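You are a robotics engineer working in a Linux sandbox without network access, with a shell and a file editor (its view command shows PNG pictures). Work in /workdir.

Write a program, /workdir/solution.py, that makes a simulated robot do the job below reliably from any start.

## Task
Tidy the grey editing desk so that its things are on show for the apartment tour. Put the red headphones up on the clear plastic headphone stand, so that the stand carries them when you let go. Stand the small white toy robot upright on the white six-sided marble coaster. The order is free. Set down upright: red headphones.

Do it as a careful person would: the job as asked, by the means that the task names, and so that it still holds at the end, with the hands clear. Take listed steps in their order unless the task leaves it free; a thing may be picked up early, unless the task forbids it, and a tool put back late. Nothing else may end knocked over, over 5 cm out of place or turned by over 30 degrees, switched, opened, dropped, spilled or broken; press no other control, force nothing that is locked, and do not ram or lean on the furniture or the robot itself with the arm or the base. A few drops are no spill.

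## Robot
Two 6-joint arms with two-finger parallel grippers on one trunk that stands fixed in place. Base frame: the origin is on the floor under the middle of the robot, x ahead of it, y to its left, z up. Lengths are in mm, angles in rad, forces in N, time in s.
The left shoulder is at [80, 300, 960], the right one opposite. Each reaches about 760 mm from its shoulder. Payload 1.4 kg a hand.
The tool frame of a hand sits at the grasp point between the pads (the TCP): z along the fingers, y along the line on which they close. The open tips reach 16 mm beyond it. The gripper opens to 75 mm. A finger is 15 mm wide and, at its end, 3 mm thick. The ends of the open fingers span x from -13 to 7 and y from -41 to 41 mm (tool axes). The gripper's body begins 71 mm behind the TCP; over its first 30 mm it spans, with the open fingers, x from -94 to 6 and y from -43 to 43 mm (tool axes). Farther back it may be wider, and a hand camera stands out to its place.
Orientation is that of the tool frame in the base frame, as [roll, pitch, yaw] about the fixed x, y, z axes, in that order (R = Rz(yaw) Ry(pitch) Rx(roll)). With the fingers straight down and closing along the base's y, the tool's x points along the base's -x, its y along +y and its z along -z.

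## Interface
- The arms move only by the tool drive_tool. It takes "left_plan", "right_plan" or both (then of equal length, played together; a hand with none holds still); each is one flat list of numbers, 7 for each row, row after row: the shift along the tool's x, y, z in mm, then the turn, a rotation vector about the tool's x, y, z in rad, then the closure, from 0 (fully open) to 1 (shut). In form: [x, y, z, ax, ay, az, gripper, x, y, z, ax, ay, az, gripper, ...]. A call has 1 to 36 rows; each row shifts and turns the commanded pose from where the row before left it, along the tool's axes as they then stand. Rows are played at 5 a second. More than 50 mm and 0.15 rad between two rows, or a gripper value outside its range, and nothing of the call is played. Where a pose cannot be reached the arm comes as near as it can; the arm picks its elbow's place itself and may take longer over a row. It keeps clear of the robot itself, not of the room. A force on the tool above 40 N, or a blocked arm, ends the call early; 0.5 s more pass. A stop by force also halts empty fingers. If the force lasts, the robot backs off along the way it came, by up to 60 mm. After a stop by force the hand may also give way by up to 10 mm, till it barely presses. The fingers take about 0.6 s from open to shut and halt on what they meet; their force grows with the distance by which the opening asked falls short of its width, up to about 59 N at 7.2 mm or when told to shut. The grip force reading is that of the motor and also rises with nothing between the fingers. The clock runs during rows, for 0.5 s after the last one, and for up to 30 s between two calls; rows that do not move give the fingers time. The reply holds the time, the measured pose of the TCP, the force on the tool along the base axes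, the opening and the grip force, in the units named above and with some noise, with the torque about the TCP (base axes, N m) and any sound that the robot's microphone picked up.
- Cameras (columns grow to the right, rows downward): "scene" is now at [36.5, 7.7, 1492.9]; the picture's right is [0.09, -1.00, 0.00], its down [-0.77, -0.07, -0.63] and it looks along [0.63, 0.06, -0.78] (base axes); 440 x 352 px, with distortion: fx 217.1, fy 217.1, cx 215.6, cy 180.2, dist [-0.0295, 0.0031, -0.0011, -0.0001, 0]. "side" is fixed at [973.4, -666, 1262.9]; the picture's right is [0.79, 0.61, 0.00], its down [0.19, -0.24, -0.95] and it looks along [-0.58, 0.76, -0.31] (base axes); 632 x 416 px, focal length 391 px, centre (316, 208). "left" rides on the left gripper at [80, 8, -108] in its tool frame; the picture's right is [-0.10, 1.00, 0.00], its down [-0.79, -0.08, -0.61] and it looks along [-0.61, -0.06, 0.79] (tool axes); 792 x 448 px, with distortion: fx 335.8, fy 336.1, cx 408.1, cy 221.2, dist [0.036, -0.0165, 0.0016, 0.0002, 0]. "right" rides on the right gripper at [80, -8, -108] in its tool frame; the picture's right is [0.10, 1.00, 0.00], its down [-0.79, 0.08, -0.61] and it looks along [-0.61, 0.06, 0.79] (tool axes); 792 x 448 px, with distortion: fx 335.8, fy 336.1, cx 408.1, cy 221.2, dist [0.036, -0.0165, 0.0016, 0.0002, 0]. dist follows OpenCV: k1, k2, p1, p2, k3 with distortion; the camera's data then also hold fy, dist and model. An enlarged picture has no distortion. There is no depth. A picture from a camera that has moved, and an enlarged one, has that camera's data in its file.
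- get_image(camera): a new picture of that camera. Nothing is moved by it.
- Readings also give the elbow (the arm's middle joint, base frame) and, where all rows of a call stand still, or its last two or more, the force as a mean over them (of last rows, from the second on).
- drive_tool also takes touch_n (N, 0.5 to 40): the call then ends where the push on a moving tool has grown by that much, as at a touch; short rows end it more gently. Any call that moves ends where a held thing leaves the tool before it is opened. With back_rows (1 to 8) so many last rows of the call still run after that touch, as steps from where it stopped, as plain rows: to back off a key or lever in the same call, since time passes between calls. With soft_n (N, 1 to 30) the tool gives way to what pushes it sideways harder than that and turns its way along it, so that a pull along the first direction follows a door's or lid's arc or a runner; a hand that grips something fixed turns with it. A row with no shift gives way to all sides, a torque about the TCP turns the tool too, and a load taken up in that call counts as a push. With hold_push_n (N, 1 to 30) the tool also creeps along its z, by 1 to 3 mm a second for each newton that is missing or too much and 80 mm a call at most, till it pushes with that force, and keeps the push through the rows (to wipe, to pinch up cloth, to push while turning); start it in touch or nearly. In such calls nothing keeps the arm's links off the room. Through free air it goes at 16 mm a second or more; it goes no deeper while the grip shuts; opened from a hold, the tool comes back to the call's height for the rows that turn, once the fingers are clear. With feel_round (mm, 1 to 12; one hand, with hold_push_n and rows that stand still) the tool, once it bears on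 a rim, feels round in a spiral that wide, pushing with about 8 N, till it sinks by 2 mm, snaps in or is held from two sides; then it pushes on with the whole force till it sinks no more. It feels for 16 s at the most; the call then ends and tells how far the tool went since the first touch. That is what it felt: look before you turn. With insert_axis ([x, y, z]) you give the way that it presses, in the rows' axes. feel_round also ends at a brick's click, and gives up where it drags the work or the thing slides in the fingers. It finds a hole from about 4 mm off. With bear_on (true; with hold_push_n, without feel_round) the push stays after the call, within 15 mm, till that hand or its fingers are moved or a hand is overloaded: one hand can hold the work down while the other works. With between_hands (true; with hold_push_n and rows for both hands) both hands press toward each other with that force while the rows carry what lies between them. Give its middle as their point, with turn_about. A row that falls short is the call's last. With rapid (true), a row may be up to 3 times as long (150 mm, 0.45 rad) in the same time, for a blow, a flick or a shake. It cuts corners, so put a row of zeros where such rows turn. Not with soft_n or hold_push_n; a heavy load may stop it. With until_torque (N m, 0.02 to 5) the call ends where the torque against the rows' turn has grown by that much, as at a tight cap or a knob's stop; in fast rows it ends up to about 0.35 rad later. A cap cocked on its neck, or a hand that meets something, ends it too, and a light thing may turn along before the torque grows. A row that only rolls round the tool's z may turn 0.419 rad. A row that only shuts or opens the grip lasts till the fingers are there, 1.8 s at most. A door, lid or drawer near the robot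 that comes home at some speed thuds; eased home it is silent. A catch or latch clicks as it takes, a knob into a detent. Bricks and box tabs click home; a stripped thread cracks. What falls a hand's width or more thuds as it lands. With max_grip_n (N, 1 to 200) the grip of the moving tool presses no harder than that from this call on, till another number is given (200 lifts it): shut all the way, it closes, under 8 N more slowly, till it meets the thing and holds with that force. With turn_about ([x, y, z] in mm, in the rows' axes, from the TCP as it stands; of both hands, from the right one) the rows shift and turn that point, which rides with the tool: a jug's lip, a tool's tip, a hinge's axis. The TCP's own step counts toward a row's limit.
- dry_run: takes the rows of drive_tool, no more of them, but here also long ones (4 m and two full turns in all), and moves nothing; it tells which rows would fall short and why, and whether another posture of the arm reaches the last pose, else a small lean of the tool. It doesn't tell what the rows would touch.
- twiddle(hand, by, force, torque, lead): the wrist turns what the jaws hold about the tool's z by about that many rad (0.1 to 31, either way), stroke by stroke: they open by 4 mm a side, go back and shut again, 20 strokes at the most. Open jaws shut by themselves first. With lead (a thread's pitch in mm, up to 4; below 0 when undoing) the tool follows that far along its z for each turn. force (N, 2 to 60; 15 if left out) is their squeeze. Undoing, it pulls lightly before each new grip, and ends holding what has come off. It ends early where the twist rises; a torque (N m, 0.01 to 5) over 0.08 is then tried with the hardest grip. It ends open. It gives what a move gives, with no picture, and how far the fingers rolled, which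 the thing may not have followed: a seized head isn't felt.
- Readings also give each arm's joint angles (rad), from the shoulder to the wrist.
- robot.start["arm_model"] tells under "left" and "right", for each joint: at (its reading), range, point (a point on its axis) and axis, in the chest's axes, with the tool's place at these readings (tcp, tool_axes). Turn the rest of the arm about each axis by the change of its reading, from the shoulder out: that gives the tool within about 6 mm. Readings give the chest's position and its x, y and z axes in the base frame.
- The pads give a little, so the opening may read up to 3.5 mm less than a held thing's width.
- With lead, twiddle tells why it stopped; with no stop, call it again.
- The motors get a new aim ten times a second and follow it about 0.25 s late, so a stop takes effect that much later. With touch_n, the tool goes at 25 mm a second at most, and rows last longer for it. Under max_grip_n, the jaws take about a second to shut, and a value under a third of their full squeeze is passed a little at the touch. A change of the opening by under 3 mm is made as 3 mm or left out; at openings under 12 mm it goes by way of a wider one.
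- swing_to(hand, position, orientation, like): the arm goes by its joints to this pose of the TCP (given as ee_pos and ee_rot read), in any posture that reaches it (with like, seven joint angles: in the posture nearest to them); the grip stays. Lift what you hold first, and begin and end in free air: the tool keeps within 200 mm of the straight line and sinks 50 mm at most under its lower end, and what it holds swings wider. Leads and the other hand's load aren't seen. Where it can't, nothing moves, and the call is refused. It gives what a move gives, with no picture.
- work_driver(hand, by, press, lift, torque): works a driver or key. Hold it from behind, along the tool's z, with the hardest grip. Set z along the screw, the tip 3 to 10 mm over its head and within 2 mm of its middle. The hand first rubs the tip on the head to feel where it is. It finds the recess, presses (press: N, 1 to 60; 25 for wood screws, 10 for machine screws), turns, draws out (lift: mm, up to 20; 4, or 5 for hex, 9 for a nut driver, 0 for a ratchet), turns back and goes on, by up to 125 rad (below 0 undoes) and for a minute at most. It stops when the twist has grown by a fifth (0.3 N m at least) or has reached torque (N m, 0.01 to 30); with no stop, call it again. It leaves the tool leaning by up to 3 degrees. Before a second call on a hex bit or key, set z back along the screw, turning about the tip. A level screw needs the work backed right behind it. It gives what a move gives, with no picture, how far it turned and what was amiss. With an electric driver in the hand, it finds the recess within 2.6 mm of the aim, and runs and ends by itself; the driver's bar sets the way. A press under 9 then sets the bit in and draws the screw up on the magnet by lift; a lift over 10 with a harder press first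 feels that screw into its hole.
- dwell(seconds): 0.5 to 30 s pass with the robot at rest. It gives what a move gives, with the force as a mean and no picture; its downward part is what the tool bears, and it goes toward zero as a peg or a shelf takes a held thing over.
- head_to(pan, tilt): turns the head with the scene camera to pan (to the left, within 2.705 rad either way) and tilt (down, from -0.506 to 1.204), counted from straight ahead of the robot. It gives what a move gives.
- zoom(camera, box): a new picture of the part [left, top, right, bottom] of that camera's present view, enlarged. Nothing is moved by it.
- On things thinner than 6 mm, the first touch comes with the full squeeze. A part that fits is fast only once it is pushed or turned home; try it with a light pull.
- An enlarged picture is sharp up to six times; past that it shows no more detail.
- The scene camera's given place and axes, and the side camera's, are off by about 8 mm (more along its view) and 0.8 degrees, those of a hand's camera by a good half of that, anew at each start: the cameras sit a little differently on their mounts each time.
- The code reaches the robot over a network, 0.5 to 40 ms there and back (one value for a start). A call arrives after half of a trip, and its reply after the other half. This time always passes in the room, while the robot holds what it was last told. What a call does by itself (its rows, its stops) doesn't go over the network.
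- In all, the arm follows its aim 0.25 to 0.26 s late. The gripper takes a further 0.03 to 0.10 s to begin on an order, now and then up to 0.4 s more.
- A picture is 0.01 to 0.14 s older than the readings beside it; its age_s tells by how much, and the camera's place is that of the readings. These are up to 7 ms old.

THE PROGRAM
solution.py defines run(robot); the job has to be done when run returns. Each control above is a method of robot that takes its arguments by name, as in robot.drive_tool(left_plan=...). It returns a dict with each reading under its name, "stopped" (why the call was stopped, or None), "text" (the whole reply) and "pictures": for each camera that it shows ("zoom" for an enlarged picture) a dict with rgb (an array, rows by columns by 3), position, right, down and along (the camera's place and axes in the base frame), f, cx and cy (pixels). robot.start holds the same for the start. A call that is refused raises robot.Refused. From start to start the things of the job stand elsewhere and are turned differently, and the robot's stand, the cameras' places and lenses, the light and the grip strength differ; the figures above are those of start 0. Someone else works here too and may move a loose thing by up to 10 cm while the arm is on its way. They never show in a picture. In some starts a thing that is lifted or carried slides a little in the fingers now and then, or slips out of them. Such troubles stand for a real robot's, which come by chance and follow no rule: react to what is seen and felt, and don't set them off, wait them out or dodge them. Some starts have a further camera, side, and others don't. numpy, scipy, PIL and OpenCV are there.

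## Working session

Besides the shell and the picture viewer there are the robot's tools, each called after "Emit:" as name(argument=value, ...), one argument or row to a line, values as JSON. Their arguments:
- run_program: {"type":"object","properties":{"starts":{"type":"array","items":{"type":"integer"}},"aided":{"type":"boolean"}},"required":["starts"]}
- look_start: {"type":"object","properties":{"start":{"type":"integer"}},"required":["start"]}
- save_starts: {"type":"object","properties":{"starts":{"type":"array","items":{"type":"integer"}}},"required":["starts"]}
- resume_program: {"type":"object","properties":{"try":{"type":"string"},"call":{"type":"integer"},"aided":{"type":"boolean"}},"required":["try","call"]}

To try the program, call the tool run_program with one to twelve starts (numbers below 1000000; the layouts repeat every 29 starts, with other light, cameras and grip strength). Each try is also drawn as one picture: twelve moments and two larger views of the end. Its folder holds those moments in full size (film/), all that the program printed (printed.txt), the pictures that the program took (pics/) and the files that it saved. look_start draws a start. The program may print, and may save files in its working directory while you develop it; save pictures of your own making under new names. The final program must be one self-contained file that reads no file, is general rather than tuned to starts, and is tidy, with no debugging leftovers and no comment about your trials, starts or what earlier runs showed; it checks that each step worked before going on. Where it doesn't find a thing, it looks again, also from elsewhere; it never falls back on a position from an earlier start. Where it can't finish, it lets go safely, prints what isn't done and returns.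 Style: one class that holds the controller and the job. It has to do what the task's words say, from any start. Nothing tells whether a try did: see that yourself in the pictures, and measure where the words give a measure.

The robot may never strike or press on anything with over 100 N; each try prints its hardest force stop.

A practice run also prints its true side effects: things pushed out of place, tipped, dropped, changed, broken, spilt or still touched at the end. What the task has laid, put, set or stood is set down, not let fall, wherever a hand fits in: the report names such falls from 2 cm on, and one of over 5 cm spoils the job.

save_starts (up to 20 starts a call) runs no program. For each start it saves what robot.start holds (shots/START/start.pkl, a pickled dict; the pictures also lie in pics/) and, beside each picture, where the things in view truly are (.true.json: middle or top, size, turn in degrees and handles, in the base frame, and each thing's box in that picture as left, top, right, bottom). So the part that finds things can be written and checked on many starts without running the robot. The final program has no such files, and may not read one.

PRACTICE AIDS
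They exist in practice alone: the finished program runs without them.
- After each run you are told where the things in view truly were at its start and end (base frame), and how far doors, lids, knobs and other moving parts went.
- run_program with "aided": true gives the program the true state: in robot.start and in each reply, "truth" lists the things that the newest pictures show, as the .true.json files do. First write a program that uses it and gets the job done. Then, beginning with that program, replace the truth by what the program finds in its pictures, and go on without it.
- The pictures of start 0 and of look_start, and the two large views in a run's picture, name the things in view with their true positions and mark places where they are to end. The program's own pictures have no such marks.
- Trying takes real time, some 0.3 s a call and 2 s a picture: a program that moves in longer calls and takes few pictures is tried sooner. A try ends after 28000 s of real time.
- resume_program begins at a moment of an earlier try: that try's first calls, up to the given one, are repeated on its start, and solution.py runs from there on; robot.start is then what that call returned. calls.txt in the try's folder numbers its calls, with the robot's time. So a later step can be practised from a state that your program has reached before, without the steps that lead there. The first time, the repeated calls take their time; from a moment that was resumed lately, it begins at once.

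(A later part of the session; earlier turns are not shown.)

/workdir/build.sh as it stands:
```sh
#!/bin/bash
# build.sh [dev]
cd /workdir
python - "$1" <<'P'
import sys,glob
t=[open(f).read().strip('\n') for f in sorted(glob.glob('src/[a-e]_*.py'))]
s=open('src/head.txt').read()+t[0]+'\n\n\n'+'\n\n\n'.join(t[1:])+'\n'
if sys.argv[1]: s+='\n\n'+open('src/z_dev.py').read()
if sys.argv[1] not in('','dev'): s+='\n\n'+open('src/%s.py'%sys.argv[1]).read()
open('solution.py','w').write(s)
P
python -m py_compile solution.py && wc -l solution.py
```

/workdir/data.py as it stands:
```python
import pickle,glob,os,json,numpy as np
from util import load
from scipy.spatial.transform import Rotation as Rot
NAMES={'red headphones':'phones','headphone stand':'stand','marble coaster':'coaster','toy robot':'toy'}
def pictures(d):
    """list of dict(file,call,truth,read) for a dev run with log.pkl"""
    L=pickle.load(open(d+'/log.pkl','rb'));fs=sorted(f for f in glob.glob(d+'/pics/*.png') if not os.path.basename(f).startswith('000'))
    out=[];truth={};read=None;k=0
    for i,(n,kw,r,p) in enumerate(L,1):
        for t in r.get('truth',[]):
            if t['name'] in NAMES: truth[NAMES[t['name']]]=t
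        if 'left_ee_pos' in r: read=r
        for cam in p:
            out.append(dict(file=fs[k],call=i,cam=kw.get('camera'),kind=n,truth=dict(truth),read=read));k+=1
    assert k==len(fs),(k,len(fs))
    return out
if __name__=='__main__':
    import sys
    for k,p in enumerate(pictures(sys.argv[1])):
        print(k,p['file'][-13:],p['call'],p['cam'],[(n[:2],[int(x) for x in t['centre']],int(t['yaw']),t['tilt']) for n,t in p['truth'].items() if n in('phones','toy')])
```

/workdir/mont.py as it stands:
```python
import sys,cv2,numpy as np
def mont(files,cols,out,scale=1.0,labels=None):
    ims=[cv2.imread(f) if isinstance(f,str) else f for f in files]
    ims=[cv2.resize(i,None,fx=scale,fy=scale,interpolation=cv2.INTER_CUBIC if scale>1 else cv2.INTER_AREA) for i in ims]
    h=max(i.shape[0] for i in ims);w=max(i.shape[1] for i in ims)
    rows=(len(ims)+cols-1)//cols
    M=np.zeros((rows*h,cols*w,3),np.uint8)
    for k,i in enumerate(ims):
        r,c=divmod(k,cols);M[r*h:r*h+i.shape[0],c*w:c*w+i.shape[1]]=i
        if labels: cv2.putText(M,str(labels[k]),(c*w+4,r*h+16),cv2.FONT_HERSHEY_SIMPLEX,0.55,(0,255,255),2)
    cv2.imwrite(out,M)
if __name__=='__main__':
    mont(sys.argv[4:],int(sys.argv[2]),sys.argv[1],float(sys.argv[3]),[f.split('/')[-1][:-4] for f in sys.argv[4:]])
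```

```bash
cd /workdir && sed -n 400,760p src/e_controller.py
```

```text
        for cost, hand, grasp, opening in ways:
            if self.reaches(hand, T @ grasp):
                poses = self.approach(hand, T @ grasp) + [shifted(T @ grasp, 30 * Z)]
                cost += self.effort(hand, poses, [OPEN] * 4 + [opening], obstacles[hand])
                found.append((cost, hand, grasp, opening))
        return cheapest_first(way for way in found if way[0] < np.inf)

    def hangings(self, hand):
        """Ends on the stand: the headphones go in facing the head camera, and then down. Close to
        something else they go in higher, and turn or shift away from it before they go down."""
        hook = self.things["stand"][:3, 3] + HUNG * Z
        facing = heading(hook - self.scene["camera"][:3, 3]) + 90 - 15 * SIDES[hand]
        others = as_obstacles(self.placed("headphones", "stand") + [(FURNITURE[1:], self.room)])

        @functools.lru_cache(None)
        def stage(yaw, back, lift):
            T = pose(hook, turn(Z, facing + yaw)) @ pose((0, back, lift))
            return T, clearance(surface_balls("headphones", T), others)

        for yaw in range(-36, 37, 6):
            for lift, twist, shift in itertools.product(LIFTS, (0, 12, -12, 24, -24, 36, -36), (0, 10, -10)):
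                poses, rooms = zip(*(stage(yaw, back, lift) for back in (105, 50, 0)),
                                   *(stage(yaw + twist, shift, height) for height in (lift, 0)))
                cost = (yaw / 12) ** 2 + (lift - LIFTS[0]) / 30 + abs(twist) / 12 + abs(shift) / 3
                if min(rooms) > 4:
                    yield cost + 12 * max(0, 1 - min(rooms) / 20) ** 2, poses
                if min(rooms) > 20 and shift < 0:
                    break

    def standings(self, hand):
        """Ends on the coaster; those off its middle or a little aslant are for a hand that barely reaches."""
        middle = self.things["coaster"][:3, 3]
        inward = turn(Z, heading(self.arms[hand]["points"][0] - middle))
        insets = [(0, 0, 0), (8, 0, 0), (16, 0, 0), (8, 14, 0), (8, -14, 0)] @ inward.T
        for yaw, tip in itertools.product(range(0, 360, 10), (0 * X, X, -X, Y, -Y)):
            axes = turn(Z, yaw) @ turn(tip, 5)
            for inset in insets:
                goal = pose(middle + STOOD * Z + inset, axes)
                yield np.linalg.norm(inset) / 10 + 5 * tip.any(), (shifted(goal, 40 * Z), goal)

    def ends(self, name, hand):
        """The ways to end on a thing's base, best first: each a cost and the thing's last poses."""
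        return cheapest_first(self.hangings(hand) if name == "headphones" else self.standings(hand))

    def best_end(self, name, hand, grasp, opening, ends, obstacles):
        """The least cost and its poses among these ends for a thing that is held by this grasp."""
        best = np.inf, None
        for cost, poses in ends:
            if cost >= best[0]:
                break
            tools = [T @ grasp for T in (poses[-1], *poses[:-1])]
            gaps = [RELEASE_GAP[name]] + [opening] * len(poses[1:]) + [RELEASE_GAP[name]]
            cost += self.effort(hand, tools + [tools[0] @ pose(-75 * Z)], gaps, obstacles)
            if cost < best[0] and name == "headphones":
                cost += 12 * self.hidden(name, hand, poses[len(poses) // 2], grasp) ** 2
            if cost < best[0] and clearance(surface_balls(name, poses[0]), obstacles) > 12:
                best = cost, poses
        return best

    def hidden(self, name, hand, T, grasp):
        """The share of a thing at T that the arm which holds it hides from the head camera."""
        q = solve(self.arms[hand], self.as_read(hand, T @ grasp), 0)
        balls = arm_balls(self.arms[hand], q, T @ grasp, 30)
        return hidden_share(self.scene["camera"][:3, 3], apply(T, SURFACES[name]), balls)

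    def stopovers(self, name, near):
        """The ways to end on a free part of the desk, best first."""
        others, found = as_obstacles(self.placed(name) + [(FURNITURE[1:], self.room)]), []
        for spot in apply(self.room, span(range(130, 700, 70), ((DESK_FRONT + RISER_FRONT) / 2,), (DESK,))):
            for (number, (axes, height, _)), yaw in itertools.product(enumerate(RESTS[name]), range(0, 360, 30)):
                stop = pose(spot + height * Z, turn(Z, yaw) @ axes)
                free = clearance(surface_balls(name, stop), others)
                if free > 15:
                    cost = np.linalg.norm(spot - near) / 100 + 3 * min(number, 1) + 3 * (number > 2) + 100 / free
                    found.append((cost, (shifted(stop, 40 * Z), stop)))
        return cheapest_first(found)

    def finishing_ways(self, name, ways, ends, obstacles):
        """These ways to hold a thing, with the cost of bringing it onto its base added."""
        for cost, hand, grasp, opening in ways:
            cost += self.best_end(name, hand, grasp, opening, ends[hand], obstacles[hand])[0]
            if cost < np.inf:
                yield cost, hand, grasp, opening

    def plan(self, name):
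        """The hand, grasp and opening to take a thing with, and a stopover if one grasp won't do."""
        T, obstacles = self.things[name], {hand: self.obstacles(hand, name) for hand in SIDES}
        ends = {hand: self.ends(name, hand) for hand in SIDES}
        square, rough = ([(cost, hand, grasp, opening) for cost, grasp, opening in grasps[name] for hand in SIDES]
                         for grasps in (GRASPS, ROUGH_GRASPS))
        takings = self.takings(T, square, obstacles)
        plans = [(*way, None) for way in itertools.islice(self.finishing_ways(name, takings, ends, obstacles), 8)]
        if all(plan[0] > 12 for plan in plans):
            takings = takings[:8] + self.takings(T, rough, obstacles)[:8]
            finishers = takings and list(self.finishing_ways(name, square, ends, obstacles))
            for cost, end in self.stopovers(name, T[:3, 3]) if finishers else ():
                first = self.takings(end[-1], takings, obstacles)
                if first:
                    second = self.takings(end[-1], finishers, obstacles)
                    plans.append((cost + first[0][0] + (second[0][0] if second else 100), *first[0][1:], end))
                if sum(plan[0] < 100 for plan in plans) > 20:
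                    break
        if not plans:
            raise RuntimeError(f"no hand can take the {name} to the {BASES[name]}")
        return cheapest_first(plans)[0][1:]

    # ------------------------------------------------------------ handling

    def pick(self, name, hand, grasp, opening):
        """Closes in on a thing in stages, with a look before each, and grips it."""
        self.hand, was = hand, self.things[name]
        self.meant = was @ grasp
        self.travel(hand, self.approach(hand, self.meant)[0])
        still, score = fit(SHAPES[name], was, self.close_view((name, was)), FIRM)
        unmoved = score > FAINT and np.linalg.norm((still - was)[:3, 3]) < 8
        for stage, doubt, trust, tolerance in ((1, 54, 54 if unmoved else 20, 8), (2, 15, 15, 4), (3, 12, 10, 2.5)):
            stayed = self.sight(hand, name, doubt, trust)
            self.meant = min((self.things[name] @ face @ grasp for face in FACES[name]),
                             key=lambda G: apart(G, self.meant))
            poses = self.approach(hand, self.meant)
            if not stayed and (stage == 3 or self.effort(hand, poses, [OPEN] * 4, self.obstacles(hand, name)) > 20):
                raise RuntimeError(f"the {name} has been moved")
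            left = self.settle(hand, poses[stage], tolerance)
        if left > 7:
            raise RuntimeError(f"the hand does not get to the {name}")
        self.set_fingers(hand, 1.0, max_grip_n=SQUEEZE[name])
        if not 0.65 * opening < self.gap(hand) < opening + 10:
            raise RuntimeError(f"the fingers missed the {name}")
        self.held, self.grip = name, inverse(self.tool(hand)) @ self.things.pop(name)

    def draw_clear(self):
        """Lifts the held thing off what it is on, or takes it back from the stand."""
        hand, load = self.hand, self.load()
        if self.held == "headphones" and tilt(load) < 45 and "stand" in self.things:
            hook = self.things["stand"][:3, 3] + HUNG * Z
            if np.linalg.norm((load[:3, 3] - hook)[:2]) < 70:
                self.settle(hand, shifted(self.tool(hand), (hook[2] + LIFTS[-1] - load[2, 3]) * Z), 8, 10)
                self.glide(hand, shifted(self.tool(hand), 100 * load[:3, 1] * (1, 1, 0)), 10)
        elif self.room_at(hand, self.tool(hand), self.obstacles(hand)) < 15:
            back = -10 * self.tool(hand)[:3, 2] * (1, 1, 0)
            self.settle(hand, shifted(self.tool(hand), 30 * Z + back), 10, 12)

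    def come_down(self):
        """Brings what was taken from the riser straight out and then low over the desk, if there is room."""
        hand, load, obstacles = self.hand, self.load(), self.obstacles(self.hand)
        depth = apply(inverse(self.room), load[:3, 3])[1] - RISER_FRONT
        out = shifted(self.tool(hand), -(depth + 90) * self.room[:3, 1])
        low = shifted(out, (DESK + 32 - surface_balls(self.held, load)[:, 2].min()) * Z)
        path = path_through([self.tool(hand), out, low], self.pivot())
        free = list(itertools.takewhile(lambda T: self.room_at(hand, T, obstacles) > 12, path[1:]))
        if depth > 0 and len(free) > 0.75 * len(path):
            self.drive(hand, paced([path[0], *free], 28))

    def carry(self, ends, look):
        """Takes the held thing to where the best of some ends begins, looking on the way. Gives that end."""
        hand = self.hand
        look()
        self.come_down()
        for _ in range(6):
            grasp = inverse(self.grip)
            _, end = self.best_end(self.held, hand, grasp, self.gap(hand), ends(), self.obstacles(hand))
            if end is None:
                raise RuntimeError(f"the {self.held} can't be put there as it is held")
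            self.meant = end[-1] @ grasp
            path = self.route(hand, end[0] @ grasp)
            for leg in np.array_split(path[1:], len(path) // 10 + 1):
                self.drive(hand, paced([self.tool(hand), *leg], 28))
                if look() > 15:
                    break
            else:
                return end
        raise RuntimeError(f"the {self.held} or the place for it keeps shifting")

    def lower(self, height):
        """Lowers the held thing till it is carried, which should be at about this height. Friction may
        also halt the arm for a step or two, so a halt higher up has to last longer to count."""
        heights = [self.load()[2, 3]]
        for _ in range(int((heights[0] - height) / 6) + 9):
            self.glide(self.hand, shifted(self.tool(self.hand), -6 * Z), 9)
            heights.append(self.load()[2, 3])
            over = heights[-1] - height
            steps = 2 if over < 7 else 5
            if len(heights) > steps and heights[-1 - steps] - heights[-1] < 2 * steps:
                if over < 20:
                    return
                break
            if over < -22:
                break
        raise RuntimeError(f"the {self.held} did not come to rest where it should")

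    def let_go(self):
        hand, name = self.hand, self.held
        self.things[name], self.held = self.load(), None
        self.set_fingers(hand, 1 - RELEASE_GAP[name] / OPEN)
        self.glide(hand, shifted(self.tool(hand) @ pose(-75 * Z), 15 * (name == "toy") * Z), relax=True)
        self.closure[hand] = 0.0

    def hang(self, end):
        """Slides the slot between the cups over the stand's post and lowers the band on its plate."""
        def drift():
            return self.things["stand"][:3, 3] + HUNG * Z - (*inside[:2, 3], goal[2, 3])

        *_, inside, above, goal = end
        stages = [inside @ pose(back * Y) for back in (70, 45, 25, 12, 3)]
        for stage in (above, shifted(goal, LIFTS[0] * Z)):
            if apart(stage, stages[-1]) > 5:
                stages.append(stage)
        for number, stage in enumerate(stages):
            for _ in range(7):
                self.glide(self.hand, shifted(stage, drift()) @ inverse(self.grip), 12)
                self.watch()
                if np.linalg.norm(drift()) > 20:
                    raise RuntimeError("the stand has moved")
                slot, crown = apply(inverse(shifted(stage, drift())) @ self.load(), [SLOT, CROWN])
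                if abs(slot[0]) < (3 if 0 < number < 4 else 6) and np.abs(crown - CROWN).max() < 8:
                    break
            else:
                raise RuntimeError("the headphones don't line up with the stand")
        self.lower(goal[2, 3] + drift()[2])
        self.watch()
        if not self.is_on_base("headphones", self.load()):
            raise RuntimeError("the band does not lie on the stand")

    def set_down(self, end, look):
        for _ in range(4):
            self.settle(self.hand, shifted(end[-1], 18 * Z) @ inverse(self.grip), 5, 12)
            if look() < 6:
                break
        if np.linalg.norm((self.load() - end[-1])[:2, 3]) > 20:
            raise RuntimeError(f"the {self.held} does not get to its place")
        self.lower(end[-1][2, 3])

    def deliver(self):
        """Puts the held thing on its base, and lets go once it is seen to be there."""
        name = self.held
        self.draw_clear()
        if BASES[name] not in self.things:
            self.locate(BASES[name])
        end = self.carry(lambda: self.ends(name, self.hand), self.watch)
        if name == "headphones":
            self.hang(end)
        else:
            self.set_down(end, self.watch)
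            self.watch()
            if not self.is_on_base(name, self.load()):
                raise RuntimeError("the toy does not stand on the coaster")
        self.let_go()

    def put_aside(self, stop=None):
        """Sets the held thing down on the desk: at this stopover if it can, else where it is free."""
        def ends():
            others = self.stopovers(self.held, self.load()[:3, 3])
            return [(0, stop)] * bool(stop) + [(cost + 20, end) for cost, end in others]

        def look():
            grip = self.grip
            with contextlib.suppress(RuntimeError):
                self.check_grip(self.close_view((self.held, self.load())))
            return apart(grip, self.grip) / 2

        self.draw_clear()
        self.set_down(self.carry(ends, look), look)
        self.let_go()

    def clear_hands(self):
        """Backs the empty hands off whatever they are at and parks them, open, out of the view."""
        for hand in SIDES:
            park = self.as_seen(hand, PARKS[hand])
            if apart(self.tool(hand), park) < 45:
                continue
            if self.room is None:
                self.drive(hand, paced(path_through(
                    [self.tool(hand), shifted(self.tool(hand), 50 * Z), park], pose()), 30))
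            else:
                if self.closure[hand] and self.gap(hand) > 12:
                    self.set_fingers(hand, 0.0)
                back = shifted(self.tool(hand) @ pose(-60 * Z), 15 * Z)
                here, there = (self.room_at(hand, T, self.obstacles(hand)) for T in (self.tool(hand), back))
                if (self.closure[hand] or here < 12) and there > min(here, 12):
                    self.glide(hand, back, relax=True)
                self.closure[hand] = 0.0
                self.travel(hand, park)

    # ------------------------------------------------------------ the whole job

    def is_on_base(self, name, T):
        middle = self.things[BASES[name]][:3, 3]
        if name == "headphones":
            off = apply(T, CROWN) - (middle + HUNG * Z + CROWN)
            return tilt(T) < 20 and np.linalg.norm(off[:2]) < 22 and -15 < off[2] < 20
        off = T[:3, 3] - (middle + STOOD * Z)
        return tilt(T) < 12 and np.linalg.norm(off[:2]) < 27 and abs(off[2]) < 20

    def survey(self, name):
        """With the hands clear, finds a thing and its base, and what else may be in the way."""
        self.clear_hands()
        if self.room is None:
            self.find_room()
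        for other in ("stand", "coaster", *BASES):
            try:
                self.locate(other)
            except RuntimeError:
                if other in (name, BASES[name]):
                    raise

    def see_to(self, name, attempts):
        """Works on one thing till it is seen on its base with the hands clear. Tells if it is."""
        setbacks, picked_at = [], 0
        for attempt in range(attempts + 1):
            try:
                if self.held and (len(setbacks) > picked_at + 1 or self.held != name or attempt == attempts):
                    self.put_aside()
                if not self.held:
                    self.survey(name)
                    if self.is_on_base(name, self.things[name]):
                        return True
                    if attempt == attempts:
                        break
                    *way, stop = self.plan(name)
                    self.pick(name, *way)
                    picked_at = len(setbacks)
                    if stop:
                        self.put_aside(stop)
                        continue
                self.deliver()
            except RuntimeError as setback:
                print(f"Setback: {setback}.")
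                setbacks.append(str(setback))
                self.mishaps.append(self.meant)
                if setbacks[-3:] == setbacks[-1:] * 3:
                    break
        return False

    def give_up(self):
        """Sets down what is still held on whatever lies under it, and gets the hands clear."""
        with contextlib.suppress(RuntimeError):
            if self.held:
                load = self.load()
                lowest = surface_balls(self.held, load)[:, 2].min()
                self.lower(load[2, 3] - lowest + self.grounded(self.held, load[None, :3, 3])[0, 2])
        with contextlib.suppress(RuntimeError):
            if self.held:
                self.let_go()
            self.clear_hands()

    def work(self):
        for _ in range(3):
            done = {name: self.see_to(name, 6) for name in BASES}
            if all(done.values()) and all(n in self.things and self.is_on_base(n, self.things[n]) for n in BASES):
                break
        self.give_up()
        for name, base in BASES.items():
            print(f"{'Done' if done[name] else 'Not done'}: the {name} on the {base}.")


def run(robot):
    DeskTidier(robot).work()
```

```bash
cd /workdir && cat src/c_vision.py && cat src/z_dev.py && cat src/inject.py && cat t14.py && cat summ2.py && cat d.sh
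```

```text
# ---------------------------------------------------------------- seeing
# How each look stands out from what lies beside it, in (brightness, redness, blueness):
# the weights of a step of known sign and those of a step of either sign. Where two looks
# meet, the later one in this table decides.
LOOKS = {
    "plain": ((0, 0, 0), (1, 2, 0)),
    "white": ((0, 0, 0), (1, 1, 0)),
    "band": ((-0.2, 1, 0), (0.8, 1.5, 0)),
    "shell": ((0, 2, 0), (0.5, 0, 0)),
    "clear": ((0.3, 4, 0), (0.6, 0, 0)),
    "bright": ((1, 0, 0), (0, 0, 0)),
    "black": ((-1, 0, 0), (0, 0, 0)),
    "slate": ((-0.6, -2, 0), (0.3, 0, 0)),
    "cushion": ((0, 1.5, 0), (0, 0, 0)),
    "recess": ((0, 0, 0), (1, 0, 0)),
}
SIGNED, EITHER = np.array(list(LOOKS.values()), np.float32).transpose(1, 0, 2)
RANK = {look: rank for rank, look in enumerate(LOOKS)}
CONTRAST = 0.08


def as_view(picture):
    """A picture without distortion, in brightness and colour channels, with its camera."""
    rgb, f = picture["rgb"], picture["f"]
    centre = np.array([picture["cx"], picture["cy"]]) - 0.5
    if picture.get("dist") is not None:
        lens = np.array([[f, 0, centre[0]], [0, picture.get("fy", f), centre[1]], [0, 0, 1]])
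        ideal = np.array([[f, 0, centre[0]], [0, f, centre[1]], [0, 0, 1]])
        maps = cv2.initUndistortRectifyMap(lens, np.array(picture["dist"], float), None, ideal,
                                           rgb.shape[1::-1], cv2.CV_32FC1)
        rgb = cv2.remap(rgb, *maps, cv2.INTER_LINEAR, borderMode=cv2.BORDER_REPLICATE)
    r, g, b = cv2.split(np.log(cv2.GaussianBlur(rgb.astype(np.float32), (0, 0), 0.7) + 25))
    axes = np.array([picture[k] for k in ("right", "down", "along")], float).T
    return {"image": cv2.merge([(r + g + b) / 3, r - g, b - g]), "f": f, "centre": centre,
            "camera": pose(picture["position"], Rotation.from_matrix(axes).as_matrix()),
            "open": np.ones(rgb.shape[:2], np.uint8)}


def project(view, T, points):
    q = apply(inverse(view["camera"]) @ T, points)
    return view["centre"] + view["f"] * q[..., :2] / np.maximum(q[..., 2:], 1.0)


def covered(view, shape, T, margin):
    """The view with what this shape may hide left out; the margin is in pixels."""
    mask = view["open"].copy()
    for points, *_ in shape:
        if apply(inverse(view["camera"]) @ T, points)[:, 2].min() > 5:
            hull = cv2.convexHull(project(view, T, points).round().astype(np.int32))
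            cv2.fillConvexPoly(mask, hull, 0)
            cv2.polylines(mask, [hull], True, 0, int(2 * margin + 1))
    return dict(view, open=mask)


def in_sight(view, pixels):
    u, v = np.moveaxis(pixels.round().astype(int), -1, 0)
    rows, columns = view["open"].shape
    inside = (u > 2) & (v > 2) & (u < columns - 3) & (v < rows - 3)
    return inside & (view["open"][v.clip(0, rows - 1), u.clip(0, columns - 1)] > 0)


def first_met(shape, T, view, pixels, boxes):
    """For each pixel the number of the part that its ray meets first, or -1."""
    camera = inverse(T) @ view["camera"]
    rays = np.c_[(pixels - view["centre"]) / view["f"], np.ones(len(pixels))] @ camera[:3, :3].T
    depth, met = np.full(len(rays), np.inf), np.full(len(rays), -1)
    for number, ((_, planes, *_), (low, high)) in enumerate(zip(shape, boxes)):
        near = np.flatnonzero(((pixels >= low) & (pixels <= high)).all(1))
        slope = rays[near] @ planes[:, :3].T + 1e-12
        reach = -(planes[:, :3] @ camera[:3, 3] + planes[:, 3]) / slope
        enter = np.where(slope < 0, reach, 0).max(1)
        hit = (enter < np.where(slope > 0, reach, np.inf).min(1)) & (enter < depth[near])
        depth[near[hit]], met[near[hit]] = enter[hit], number
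    return met


def outline(shape, T, view, count):
    """About so many points on the edges that a shape shows: their places on it, their
    normals in the picture and the ranks of the looks that tell them."""
    sides, boxes, size = [], [], np.array(view["open"].shape[::-1])
    for number, (points, *_) in enumerate(shape):
        pixels = project(view, T, points)
        boxes.append((pixels.min(0), pixels.max(0)))
        a = cv2.convexHull(pixels.astype(np.float32), returnPoints=False)[:, 0]
        b = np.roll(a, -1)
        near = pixels.clip(-0.25 * size, 1.25 * size)
        sides.append(np.c_[points[a], points[b], pixels[b] - pixels[a], np.full(len(a), number), near[b] - near[a]])
    sides = np.concatenate(sides)
    length = np.linalg.norm(sides[:, 9:], axis=1) + 1e-9
    ends = np.cumsum(length)
    along = (np.arange(2 * count) + 0.5) * ends[-1] / (2 * count)
    side = np.searchsorted(ends, along)
    share = ((ends[side] - along) / length[side])[:, None]
    places = share * sides[side, :3] + (1 - share) * sides[side, 3:6]
    normals = sides[side][:, [7, 6]] * (1, -1)
    normals /= np.linalg.norm(normals, axis=1)[:, None] + 1e-9
    pixels = project(view, T, places)
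    probes = np.r_[pixels - 0.3 * normals, pixels + 1.5 * normals]
    inner, outer = first_met(shape, T, view, probes, boxes).reshape(2, -1)
    groups = np.array([p[3] for p in shape] + [None], object)
    ranks = np.array([RANK[p[2]] for p in shape] + [-1])
    shown = (inner == sides[side, 8]) & (groups[inner] != groups[outer])
    normals[ranks[outer] > ranks[inner]] *= -1
    return places[shown], normals[shown], np.maximum(ranks[inner], ranks[outer])[shown]


def strength(step, signed, either):
    return np.maximum(0, (step * signed).sum(-1) + np.sqrt(((step * either) ** 2).sum(-1)))


def edges_across(view, pixels, normals, ranks, reach):
    """The edges met along each normal: how far out they lie and how sure they are."""
    out = np.arange(-reach - 2, reach + 3)
    line = pixels[:, None] + out[:, None] * normals[:, None]
    beside = (normals[:, ::-1] * (1, -1))[:, None]
    profile = sum(cv2.remap(view["image"], (line + k * beside).astype(np.float32), None,
                            cv2.INTER_LINEAR, borderMode=cv2.BORDER_REPLICATE)
                  for k in (-2.4, -1.2, 0, 1.2, 2.4)) / 5
    step = strength(profile[:, :-2] - profile[:, 2:], SIGNED[ranks, None], EITHER[ranks, None])
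    before, peak, after = step[:, :-2], step[:, 1:-1], step[:, 2:]
    is_peak = (peak > before) & (peak >= after) & in_sight(view, line[:, 2:-2])
    fine = 0.5 * (after - before) / np.maximum(2 * peak - before - after, 1e-6)
    sure = peak ** 2 / (peak ** 2 + CONTRAST ** 2) * np.sqrt(peak / (peak.max(1)[:, None] + 1e-6))
    return out[2:-2] + fine * is_peak, sure * is_peak


def leverage(view, T, places, normals):
    """How many pixels each edge point moves along its normal for a small move of the shape."""
    q = apply(inverse(view["camera"]) @ T, places)
    way = np.c_[normals, -(normals * q[:, :2]).sum(1) / q[:, 2]] * view["f"] / q[:, 2:]
    way = way @ view["camera"][:3, :3].T
    return np.c_[way, np.cross(places @ T[:3, :3].T, way)]


def fit(shape, start, view, spread, reach=10, expected=None, count=300):
    """Moves a shape till its edges lie on those of the picture. The spread (x, y, z in mm, then
    degrees about them) tells how far it may be from the expected pose. Gives the pose and the
    share of its edges that are borne out."""
    T, expected = start, start if expected is None else expected
    stiffness = np.diag(1 / np.r_[spread[:3], np.radians(spread[3:])] ** 2)
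    for width in [reach * 0.65 ** k for k in range(12) if reach * 0.65 ** k > 2.2] + [2.0, 2.0]:
        places, normals, ranks = outline(shape, T, view, count)
        pixels = project(view, T, places)
        seen = in_sight(view, pixels)
        if seen.sum() < 15:
            return T, 0.0
        out, sure = edges_across(view, pixels[seen], normals[seen], ranks[seen], int(1.5 * width + 1))
        lever = leverage(view, T, places[seen], normals[seen])
        step, blur = np.zeros(6), 0.6 * width
        for _ in range(5):
            match = sure * np.exp(-0.5 * ((out - (lever @ step)[:, None]) / blur) ** 2)
            total = match.sum(1) + 1e-9
            weight = total / (total + 0.3) / blur ** 2 * 100 / len(places)
            step = np.linalg.solve((lever.T * weight) @ lever + stiffness,
                                   lever.T @ (weight * (match * out).sum(1) / total)
                                   + stiffness @ difference(expected, T))
        T = moved(T, step)
    return T, float(match.max(1).sum() / (seen.sum() + 0.15 * (~seen).sum() + 5))


def reduced(view, factor):
    size = dict(dsize=None, fx=1 / factor, fy=1 / factor)
    return dict(view, image=cv2.resize(view["image"], interpolation=cv2.INTER_AREA, **size),
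                open=cv2.resize(view["open"], interpolation=cv2.INTER_NEAREST, **size),
                f=view["f"] / factor, centre=(view["centre"] + 0.5) / factor - 0.5)


def edge_maps(view, rank):
    """For 16 directions of the normal, how sure each pixel is to lie near such an edge."""
    across, down = (cv2.Sobel(view["image"], cv2.CV_32F, *d) / -4 for d in ((1, 0), (0, 1)))
    ways = ring(0, X[:2], Y[:2]).astype(np.float32)
    step = np.array([strength(c * across + s * down, SIGNED[rank], EITHER[rank]) for c, s in ways])
    sure = step ** 2 / (step ** 2 + 2 * CONTRAST ** 2) * (step > 0.9 * step.max(0))
    near = (cv2.GaussianBlur(cv2.dilate(m, np.ones((3, 3))), (0, 0), 0.8) for m in sure)
    return np.array([np.pad(np.where(view["open"], m - 0.6 * cv2.blur(m, (15, 15)), 0.1), 1)
                     for m in near])


def search(shape, view, guesses, spread, factor=2, tries=6, count=100):
    """Tries each guess, a pose with an array of shifts, then fits the most promising ones.
    Gives the best pose and the share of its edges that are borne out."""
    small, maps, found = reduced(view, factor), {}, []
    to_camera, (rows, columns) = inverse(view["camera"]), small["open"].shape
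    left, top = (small["centre"] + 1.5).astype(np.float32)
    for T, shifts in guesses:
        if not len(shifts):
            continue
        places, normals, ranks = outline(shape, shifted(T, shifts.mean(0)), small, count)
        ways = np.round(np.arctan2(normals[:, 1], normals[:, 0]) * 8 / np.pi).astype(int) % 16
        x, y, z = (apply(to_camera @ T, places).astype(np.float32).T[:, :, None]
                   + (shifts @ to_camera[:3, :3].T).astype(np.float32).T[:, None])
        scale = np.float32(small["f"]) / np.maximum(z, 1)
        u = np.clip(x * scale + left, 0, columns + 1).astype(np.int32)
        v = np.clip(y * scale + top, 0, rows + 1).astype(np.int32)
        cells = (ways[:, None] * (rows + 2) + v) * (columns + 2) + u
        score = np.zeros(len(shifts))
        for rank in np.unique(ranks):
            if rank not in maps:
                maps[rank] = edge_maps(small, rank)
            score += maps[rank].take(cells[ranks == rank]).sum(0) / len(ranks)
        found.append((score.max(), shifted(T, shifts[score.argmax()])))
    found.sort(key=lambda entry: -entry[0])
    fits = [fit(shape, T, view, spread, 3.5 * factor, count=3 * count) for _, T in found[:tries]]
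    return max(fits, key=lambda entry: entry[1], default=(None, 0.0))


def lattice(a, b, radius, step):
    """Shifts over a disc that is spanned by the directions a and b."""
    i, j = np.mgrid[-radius:radius + 1e-6:step, -radius:radius + 1e-6:step].reshape(2, -1, 1)
    return (i * a + j * b)[np.hypot(i, j)[:, 0] <= radius + 0.3 * step]
# ======== development only
import pickle, time, traceback
np.set_printoptions(precision=1, suppress=True, linewidth=220)
_f = open("dev.txt", "w"); _log = []; _truth = {}; _depth = [0]
_N = {'red headphones': 'headphones', 'headphone stand': 'stand', 'marble coaster': 'coaster', 'toy robot': 'toy'}
def _p(*a):
    _f.write("%3d " % len(_log) + "  " * _depth[0] + " ".join(str(x) for x in a) + "\n"); _f.flush()
def _s(T):
    if T is None: return "None"
    return "%s yaw %d tilt %.1f" % (T[:3, 3], heading(T[:3, 0]), tilt(T))
def _t(name):
    t = _truth.get(name)
    return "" if t is None else " TRUE %s yaw %d tilt %d" % (np.array(t['centre']), t['yaw'], t['tilt'])
_call = DeskTidier.call
def call(self, control, **k):
    r = _call(self, control, **k)
    _log.append((control, k, {a: b for a, b in r.items() if a != 'pictures'}, list(r.get('pictures', {}))))
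    for t in r.get('truth', []):
        if t['name'] in _N: _truth[_N[t['name']]] = t
    extra = [l for l in r['text'].split('\n') if not l.startswith(('left_', 'right_', 'chest', 'head', 'time', 'truth', 'left joints', 'right joints'))]
    if control == 'drive_tool':
        h = 'left' if 'left_plan' in k else 'right'
        _p("drive", h, len(k[h + '_plan']) // 7, "t=%.0f" % r['time_s'], self.tool(h)[:3, 3], "F", r[h + '_ft_force'], "gap", r[h + '_finger_gap'],
           ("load " + _s(self.load()) + _t(self.held)) if self.held else "", ("!!! %s" % extra) if extra else "")
    return r
DeskTidier.call = call
_search = search
def search(shape, view, guesses, *a, **k):
    t = time.process_time(); T, s = _search(shape, view, guesses, *a, **k)
    name = next((n for n in SHAPES if SHAPES[n] is shape), 'room' if shape is FURNITURE else 'fingers')
    _p("search", name, len(guesses), "%.2f" % s, _s(T), _t(name), "%.1fs" % (time.process_time() - t))
    return T, s
def _wrap(name, after=None):
    f = getattr(DeskTidier, name)
    def g(self, *a, **k):
        _p(name, *[x for x in a if isinstance(x, (str, int, float, bool))]); _depth[0] += 1
        try: r = f(self, *a, **k)
        except RuntimeError as e:
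            _depth[0] -= 1; _p("XX", name, e); raise
        _depth[0] -= 1
        if after: _p("->", after(self, r, *a))
        return r
    setattr(DeskTidier, name, g)
for _n in "survey pick come_down draw_clear lower let_go hang set_down put_aside clear_hands locate travel give_up".split(): _wrap(_n)
_wrap("confirm", lambda s, r, name, *a: "%s %s %s%s" % (r, name, _s(s.things.get(name)), _t(name)))
_wrap("sight", lambda s, r, h, name, *a: "%s bias %s lean %s mount %.2f" % (_s(s.things[name]), s.bias, np.degrees(Rotation.from_matrix(s.lean[h][:3, :3]).as_rotvec()), s.mounts[h][1]))
_wrap("plan", lambda s, r, name: "%s g%d stop %s" % (r[0], [i for i, x in enumerate(GRASPS[name] + ROUGH_GRASPS[name]) if x[1] is r[1]][0], _s(r[3] and r[3][-1])))
_wrap("carry", lambda s, r, *a: _s(r[0]) + " > " + _s(r[-1]))
_wrap("watch", lambda s, r: "%.1f" % r)
_wrap("is_on_base", lambda s, r, name, T: "%s off %s" % (r, (apply(T, CROWN) - CROWN - HUNG * Z if name == "headphones" else T[:3, 3] - STOOD * Z) - s.things[BASES[name]][:3, 3]))
def run(robot):
    t = time.process_time()
    try: DeskTidier(robot).work()
    except Exception:
        _p(traceback.format_exc()); print(traceback.format_exc()[-600:])
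    finally:
        pickle.dump(_log, open('log.pkl', 'wb')); print("calls", len(_log), "cpu %.0f" % (time.process_time() - t))
# ======== fault injection (development only)
import zlib
_WHAT, _ROWS, _STOP = "toy", (1, 16), False
_call2 = DeskTidier.call
_st = {"rows": 0, "at": None}
def call2(self, control, **k):
    if _st["at"] is None:
        rng = np.random.default_rng(zlib.crc32(self.robot.start["text"].encode())); _st["at"] = int(rng.integers(*_ROWS))
    if control == "drive_tool" and self.held == _WHAT and _st["rows"] >= 0:
        key = self.hand + "_plan"; rows = np.array(k[key]).reshape(-1, 7)
        i = _st["at"] + 7 - _st["rows"]; _st["rows"] += len(rows)
        if i < len(rows):
            rows[max(i, 0):max(i, 0) + 3, 6] = 1 - (self.gap(self.hand) + 6) / 75
            rows = np.r_[rows[:max(i, 0) + 3], [[0, 0, 0, 0, 0, 0, rows[max(i, 0), 6]]] * 2, [[0, 0, 0, 0, 0, 0, 1]] * 3]
            _st["rows"] = -1; at = self.load()[:3, 3]
            r = _call2(self, control, **{key: rows.ravel().tolist()})
            self.aim[self.hand] = self.read(self.hand); at = self.load()[:3, 3]
            _call2(self, "get_image", camera="scene")
            print("INJECTED at", apply(inverse(self.room), at), "->", apply(inverse(self.room), _truth[_WHAT]["centre"]), _truth[_WHAT]["tilt"])
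            if _STOP: raise KeyboardInterrupt
            return dict(r, stopped="the held thing left the tool", text="the held thing left the tool") if self.gap(self.hand) < 25 else r
    return _call2(self, control, **k)
DeskTidier.call = call2
from mock import *
from multiprocessing import Pool
def one(n):
    out=''
    for piv,tw in ((12,0),(24,0),(36,0),(0,12),(0,24),(24,24),(36,12)):
        m=M(n);name='headphones';h,g,o,_=m.plan(name) if not out else keep;keep=(h,g,o,_)
        H=m.things.pop(name);G=shifted(H@g,70*Z);H=shifted(H,70*Z)
        for ax,a in((G[:3,1],piv),(G[:3,0],tw)):H=min((turned(H,ax,s*a,G[:3,3]) for s in(1,-1)),key=lambda T:T[2,3])
        m.hand,m.held,m.grip=h,name,inverse(G)@H;m.put(h,G);m.reading[h+'_finger_gap']=30
        c,end=m.best_end(name,h,inverse(m.grip),30,m.ends(name,h),m.obstacles(h))
        c2,end=m.best_end(name,h,inverse(m.grip),30,m.stopovers(name,H[:3,3]),m.obstacles(h))
        out+=' %d/%d: %4.1f %4.1f |'%(piv,tw,c,c2)
    return '%2d %s'%(n,gname(name,g))+out
with Pool(2) as p:print('\n'.join(p.map(one,range(0,29))))
import sys,glob,re,collections
for d in sorted(glob.glob('runs/%s_start*'%sys.argv[1])):
    t=open(d+'/printed.txt').read();c=collections.Counter(l[:90] for l in t.split('\n') if l.startswith(('Setback','Not done')))
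    s=''
    try:
        D=open(d+'/dev.txt').read().split('\n')
        big=[(l.split()[0],l.split()[-1]) for l in D if re.match(r'^ *\d+ +-> [\d.]+$',l) and float(l.split()[-1])>9]
        s=str(big)+str([l.split('->')[1].split(' stop')[0] for l in D if re.search(r'-> (left|right) g',l)])
    except FileNotFoundError:pass
    print(d[5:],s,dict(c))
#!/bin/bash
# d.sh run from to
awk -v a=${2:-0} -v b=${3:-9999} '$1>=a && $1<=b' runs/$1/dev.txt | grep -v '^ *[0-9]* *\(confirm\|watch\|is_on_base\|locate\|clear_hands\)' | grep -v -- '-> True \(stand\|coaster\)' | sed 's/  */ /g; s/\[ /[/g' | cut -c1-${4:-200}
```

```bash
cd /workdir && ./build.sh dev && cat mock.py && cat dev.py | head -60
```

```text
1446 solution.py
from dev import *
import sys,copy
N={'red headphones':'headphones','headphone stand':'stand','marble coaster':'coaster','toy robot':'toy'}
def layout(s):
    T={}
    for f in glob.glob(f'shots/{s}/pics/*.true.json'):
        for t in json.load(open(f))['things']:
            if t['name'] in N:T[N[t['name']]]=truthT(t)
    return T
class R:
    Refused=KeyError
    start=S0
class M(DeskTidier):
    def __init__(s,n):
        R.start=copy.copy(S0);super().__init__(R)
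        s.things=layout(n);off=s.things['headphones'][:3,3]-(425,28,794)
        s.room=pose((off[0],off[1],0),turn(Z,-45));s.scene={'camera':pose((36,0,1493))}
        for h in SIDES:s.put(h,PARKS[h])
    def put(s,h,T):
        T=s.as_read(h,T);q=solve(s.arms[h],T,-.05);s.reading[h+'_ee_pos']=T[:3,3];s.reading[h+'_ee_rot']=Rotation.from_matrix(T[:3,:3]).as_euler('xyz')
        s.reading[h+'_joint angles']=np.insert(q,2,0)
    def go(s,h,T):
        t=time.time();p=s.route(h,T);ob=s.obstacles(h)
        s.out+=' | %d/%d %.1fs'%(milestones(p)[-1],apart(p[0],p[-1]),time.time()-t)
        if s.held:s.out+=' top %d'%max((P@s.grip)[2,3] for P in p)
        s.put(h,T)
    def drive(s,h,poses,*a,**k):s.put(h,poses[-1]);s.out+=' down%d'%s.load()[2,3]
    def job(s,name):
        s.out=''
        for rnd in range(4):
            t=time.time();h,g,o,stop=s.plan(name)
            s.out+=' %s %s %s%.1fs'%(h,gname(name,g),'STOP ' if stop is not None else '',time.time()-t)
            G=s.things[name]@g;s.go(h,s.approach(h,G)[0]);s.hand,s.held,s.grip=h,name,inverse(g);s.things.pop(name)
            s.reading[h+'_finger_gap']=o
            s.put(h,shifted(G,30*Z-10*G[:3,2]*(1,1,0)));s.come_down()
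            c,end=s.best_end(name,h,g,o,s.ends(name,h) if stop is None else [(0,stop)],s.obstacles(h))
            if end is None: s.out+=' NOGOAL';return
            B=s.things[BASES[name]][:3,3];goal=end[-1]
            s.out+=' cost %.1f az %d off %d tilt %d'%(c,heading((goal@g)[:3,2]),np.linalg.norm((goal[:3,3]-B)[:2]),tilt(goal))
            if len(end)>2:s.out+=' yaw %d>%d lift %d'%(heading(end[0][:3,0]),heading(goal[:3,0]),end[0][2,3]-goal[2,3]+.5)
            s.go(h,end[0]@g);s.held=None;s.things[name]=goal;s.reading[h+'_finger_gap']=75
            s.put(h,goal@g@pose(-75*Z));s.go(h,s.as_seen(h,PARKS[h]))
            if stop is None:return
        s.out+=' !! loops'
def gname(name,g):return ([ 'g%d'%i for i,x in enumerate(GRASPS[name]) if x[1] is g]+['r%d'%i for i,x in enumerate(ROUGH_GRASPS[name]) if x[1] is g])[0]
if __name__=='__main__':
    for n in range(29):
        m=M(n)
        for name in BASES:
            try:m.job(name)
            except RuntimeError as e:m.out+=' !! %s'%e
            print(n,name[:3],m.out)
import numpy as np,cv2,glob,pickle,json,time,os
for _f in sorted(glob.glob('/workdir/src/[a-e]_*.py')): exec(compile(open(_f).read(),_f,'exec'))
from util import load
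from data import pictures
from mont import mont
np.set_printoptions(precision=1,suppress=True,linewidth=200)
def V(f):
    p=load(f);v=as_view(p);v['file']=f
    v['bgr']=np.clip(np.exp(np.dstack([v['image'][...,0]-(v['image'][...,1]+v['image'][...,2])/3+k for k in (v['image'][...,2],0,v['image'][...,1])]))-25,0,255).astype(np.uint8)
    return v
def truthT(t,sign=1): return pose(t['centre'],turn(Z,t['yaw'])@turn(X,sign*t['tilt']))
COL=[(255,255,255),(0,255,0),(0,255,0),(0,255,255),(0,255,0),(255,0,255),(0,0,255),(0,128,255),(255,255,0),(255,0,0)]
def draw(v,items,s=2,crop=True,size=None,count=400,gamma=0.8,text=None):
    im=cv2.resize((255*(v['bgr']/255.)**gamma).astype(np.uint8),None,fx=s,fy=s,interpolation=cv2.INTER_CUBIC);allp=[]
    im[cv2.resize(v['open'],None,fx=s,fy=s,interpolation=cv2.INTER_NEAREST)==0,0]=160
    for shape,T in items:
        pl,n,r=outline(shape,T,v,count);px=(project(v,T,pl)+.5)*s-.5;allp.append(px)
        for q,k in zip(px,r):
            if np.abs(q).max()<1e4:cv2.circle(im,tuple(int(round(x*8)) for x in q),7,COL[k],-1,cv2.LINE_AA,3)
    if crop and allp and len(np.concatenate(allp)):
        q=np.concatenate(allp);c=(q.min(0)+q.max(0))/2;h=(q.max(0)-q.min(0)).max()/2+15*s
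        a=np.maximum(c-h,0).astype(int);b=np.maximum(c+h,a+10).astype(int);cr=im[a[1]:b[1],a[0]:b[0]]
        if cr.size:im=cr
    if size:k=size/max(im.shape[:2]);im=cv2.resize(im,None,fx=k,fy=k,interpolation=cv2.INTER_AREA if k<1 else cv2.INTER_CUBIC)
    if text:cv2.putText(im,text,(3,14),0,0.45,(0,0,0),3);cv2.putText(im,text,(3,14),0,0.45,(0,255,255),1)
    return im
def dT(A,B):
    d=difference(A,B);d[3:]=np.degrees(d[3:]);return d
S0=pickle.load(open('/workdir/shots/0/start.pkl','rb'))
arms={h:as_arm(S0['arm_model'][h],pose(S0['chest position']),s) for h,s in(('left',1),('right',-1))}
def cov(v,read,m=3):
    for h in arms:v=covered(v,arm_shape(arms[h],np.array(read[h+'_joint angles'])[JOINTS],tcp(dict(read=read),h),read[h+'_finger_gap']),pose(),m)
    return v
def tcp(q,h='right'):return pose(q['read'][h+'_ee_pos'],Rotation.from_euler('xyz',q['read'][h+'_ee_rot']).as_matrix())
GOOD=['runs/007_start%d'%n for n in(3,5,8,19,22,25,31,47,116)]
```

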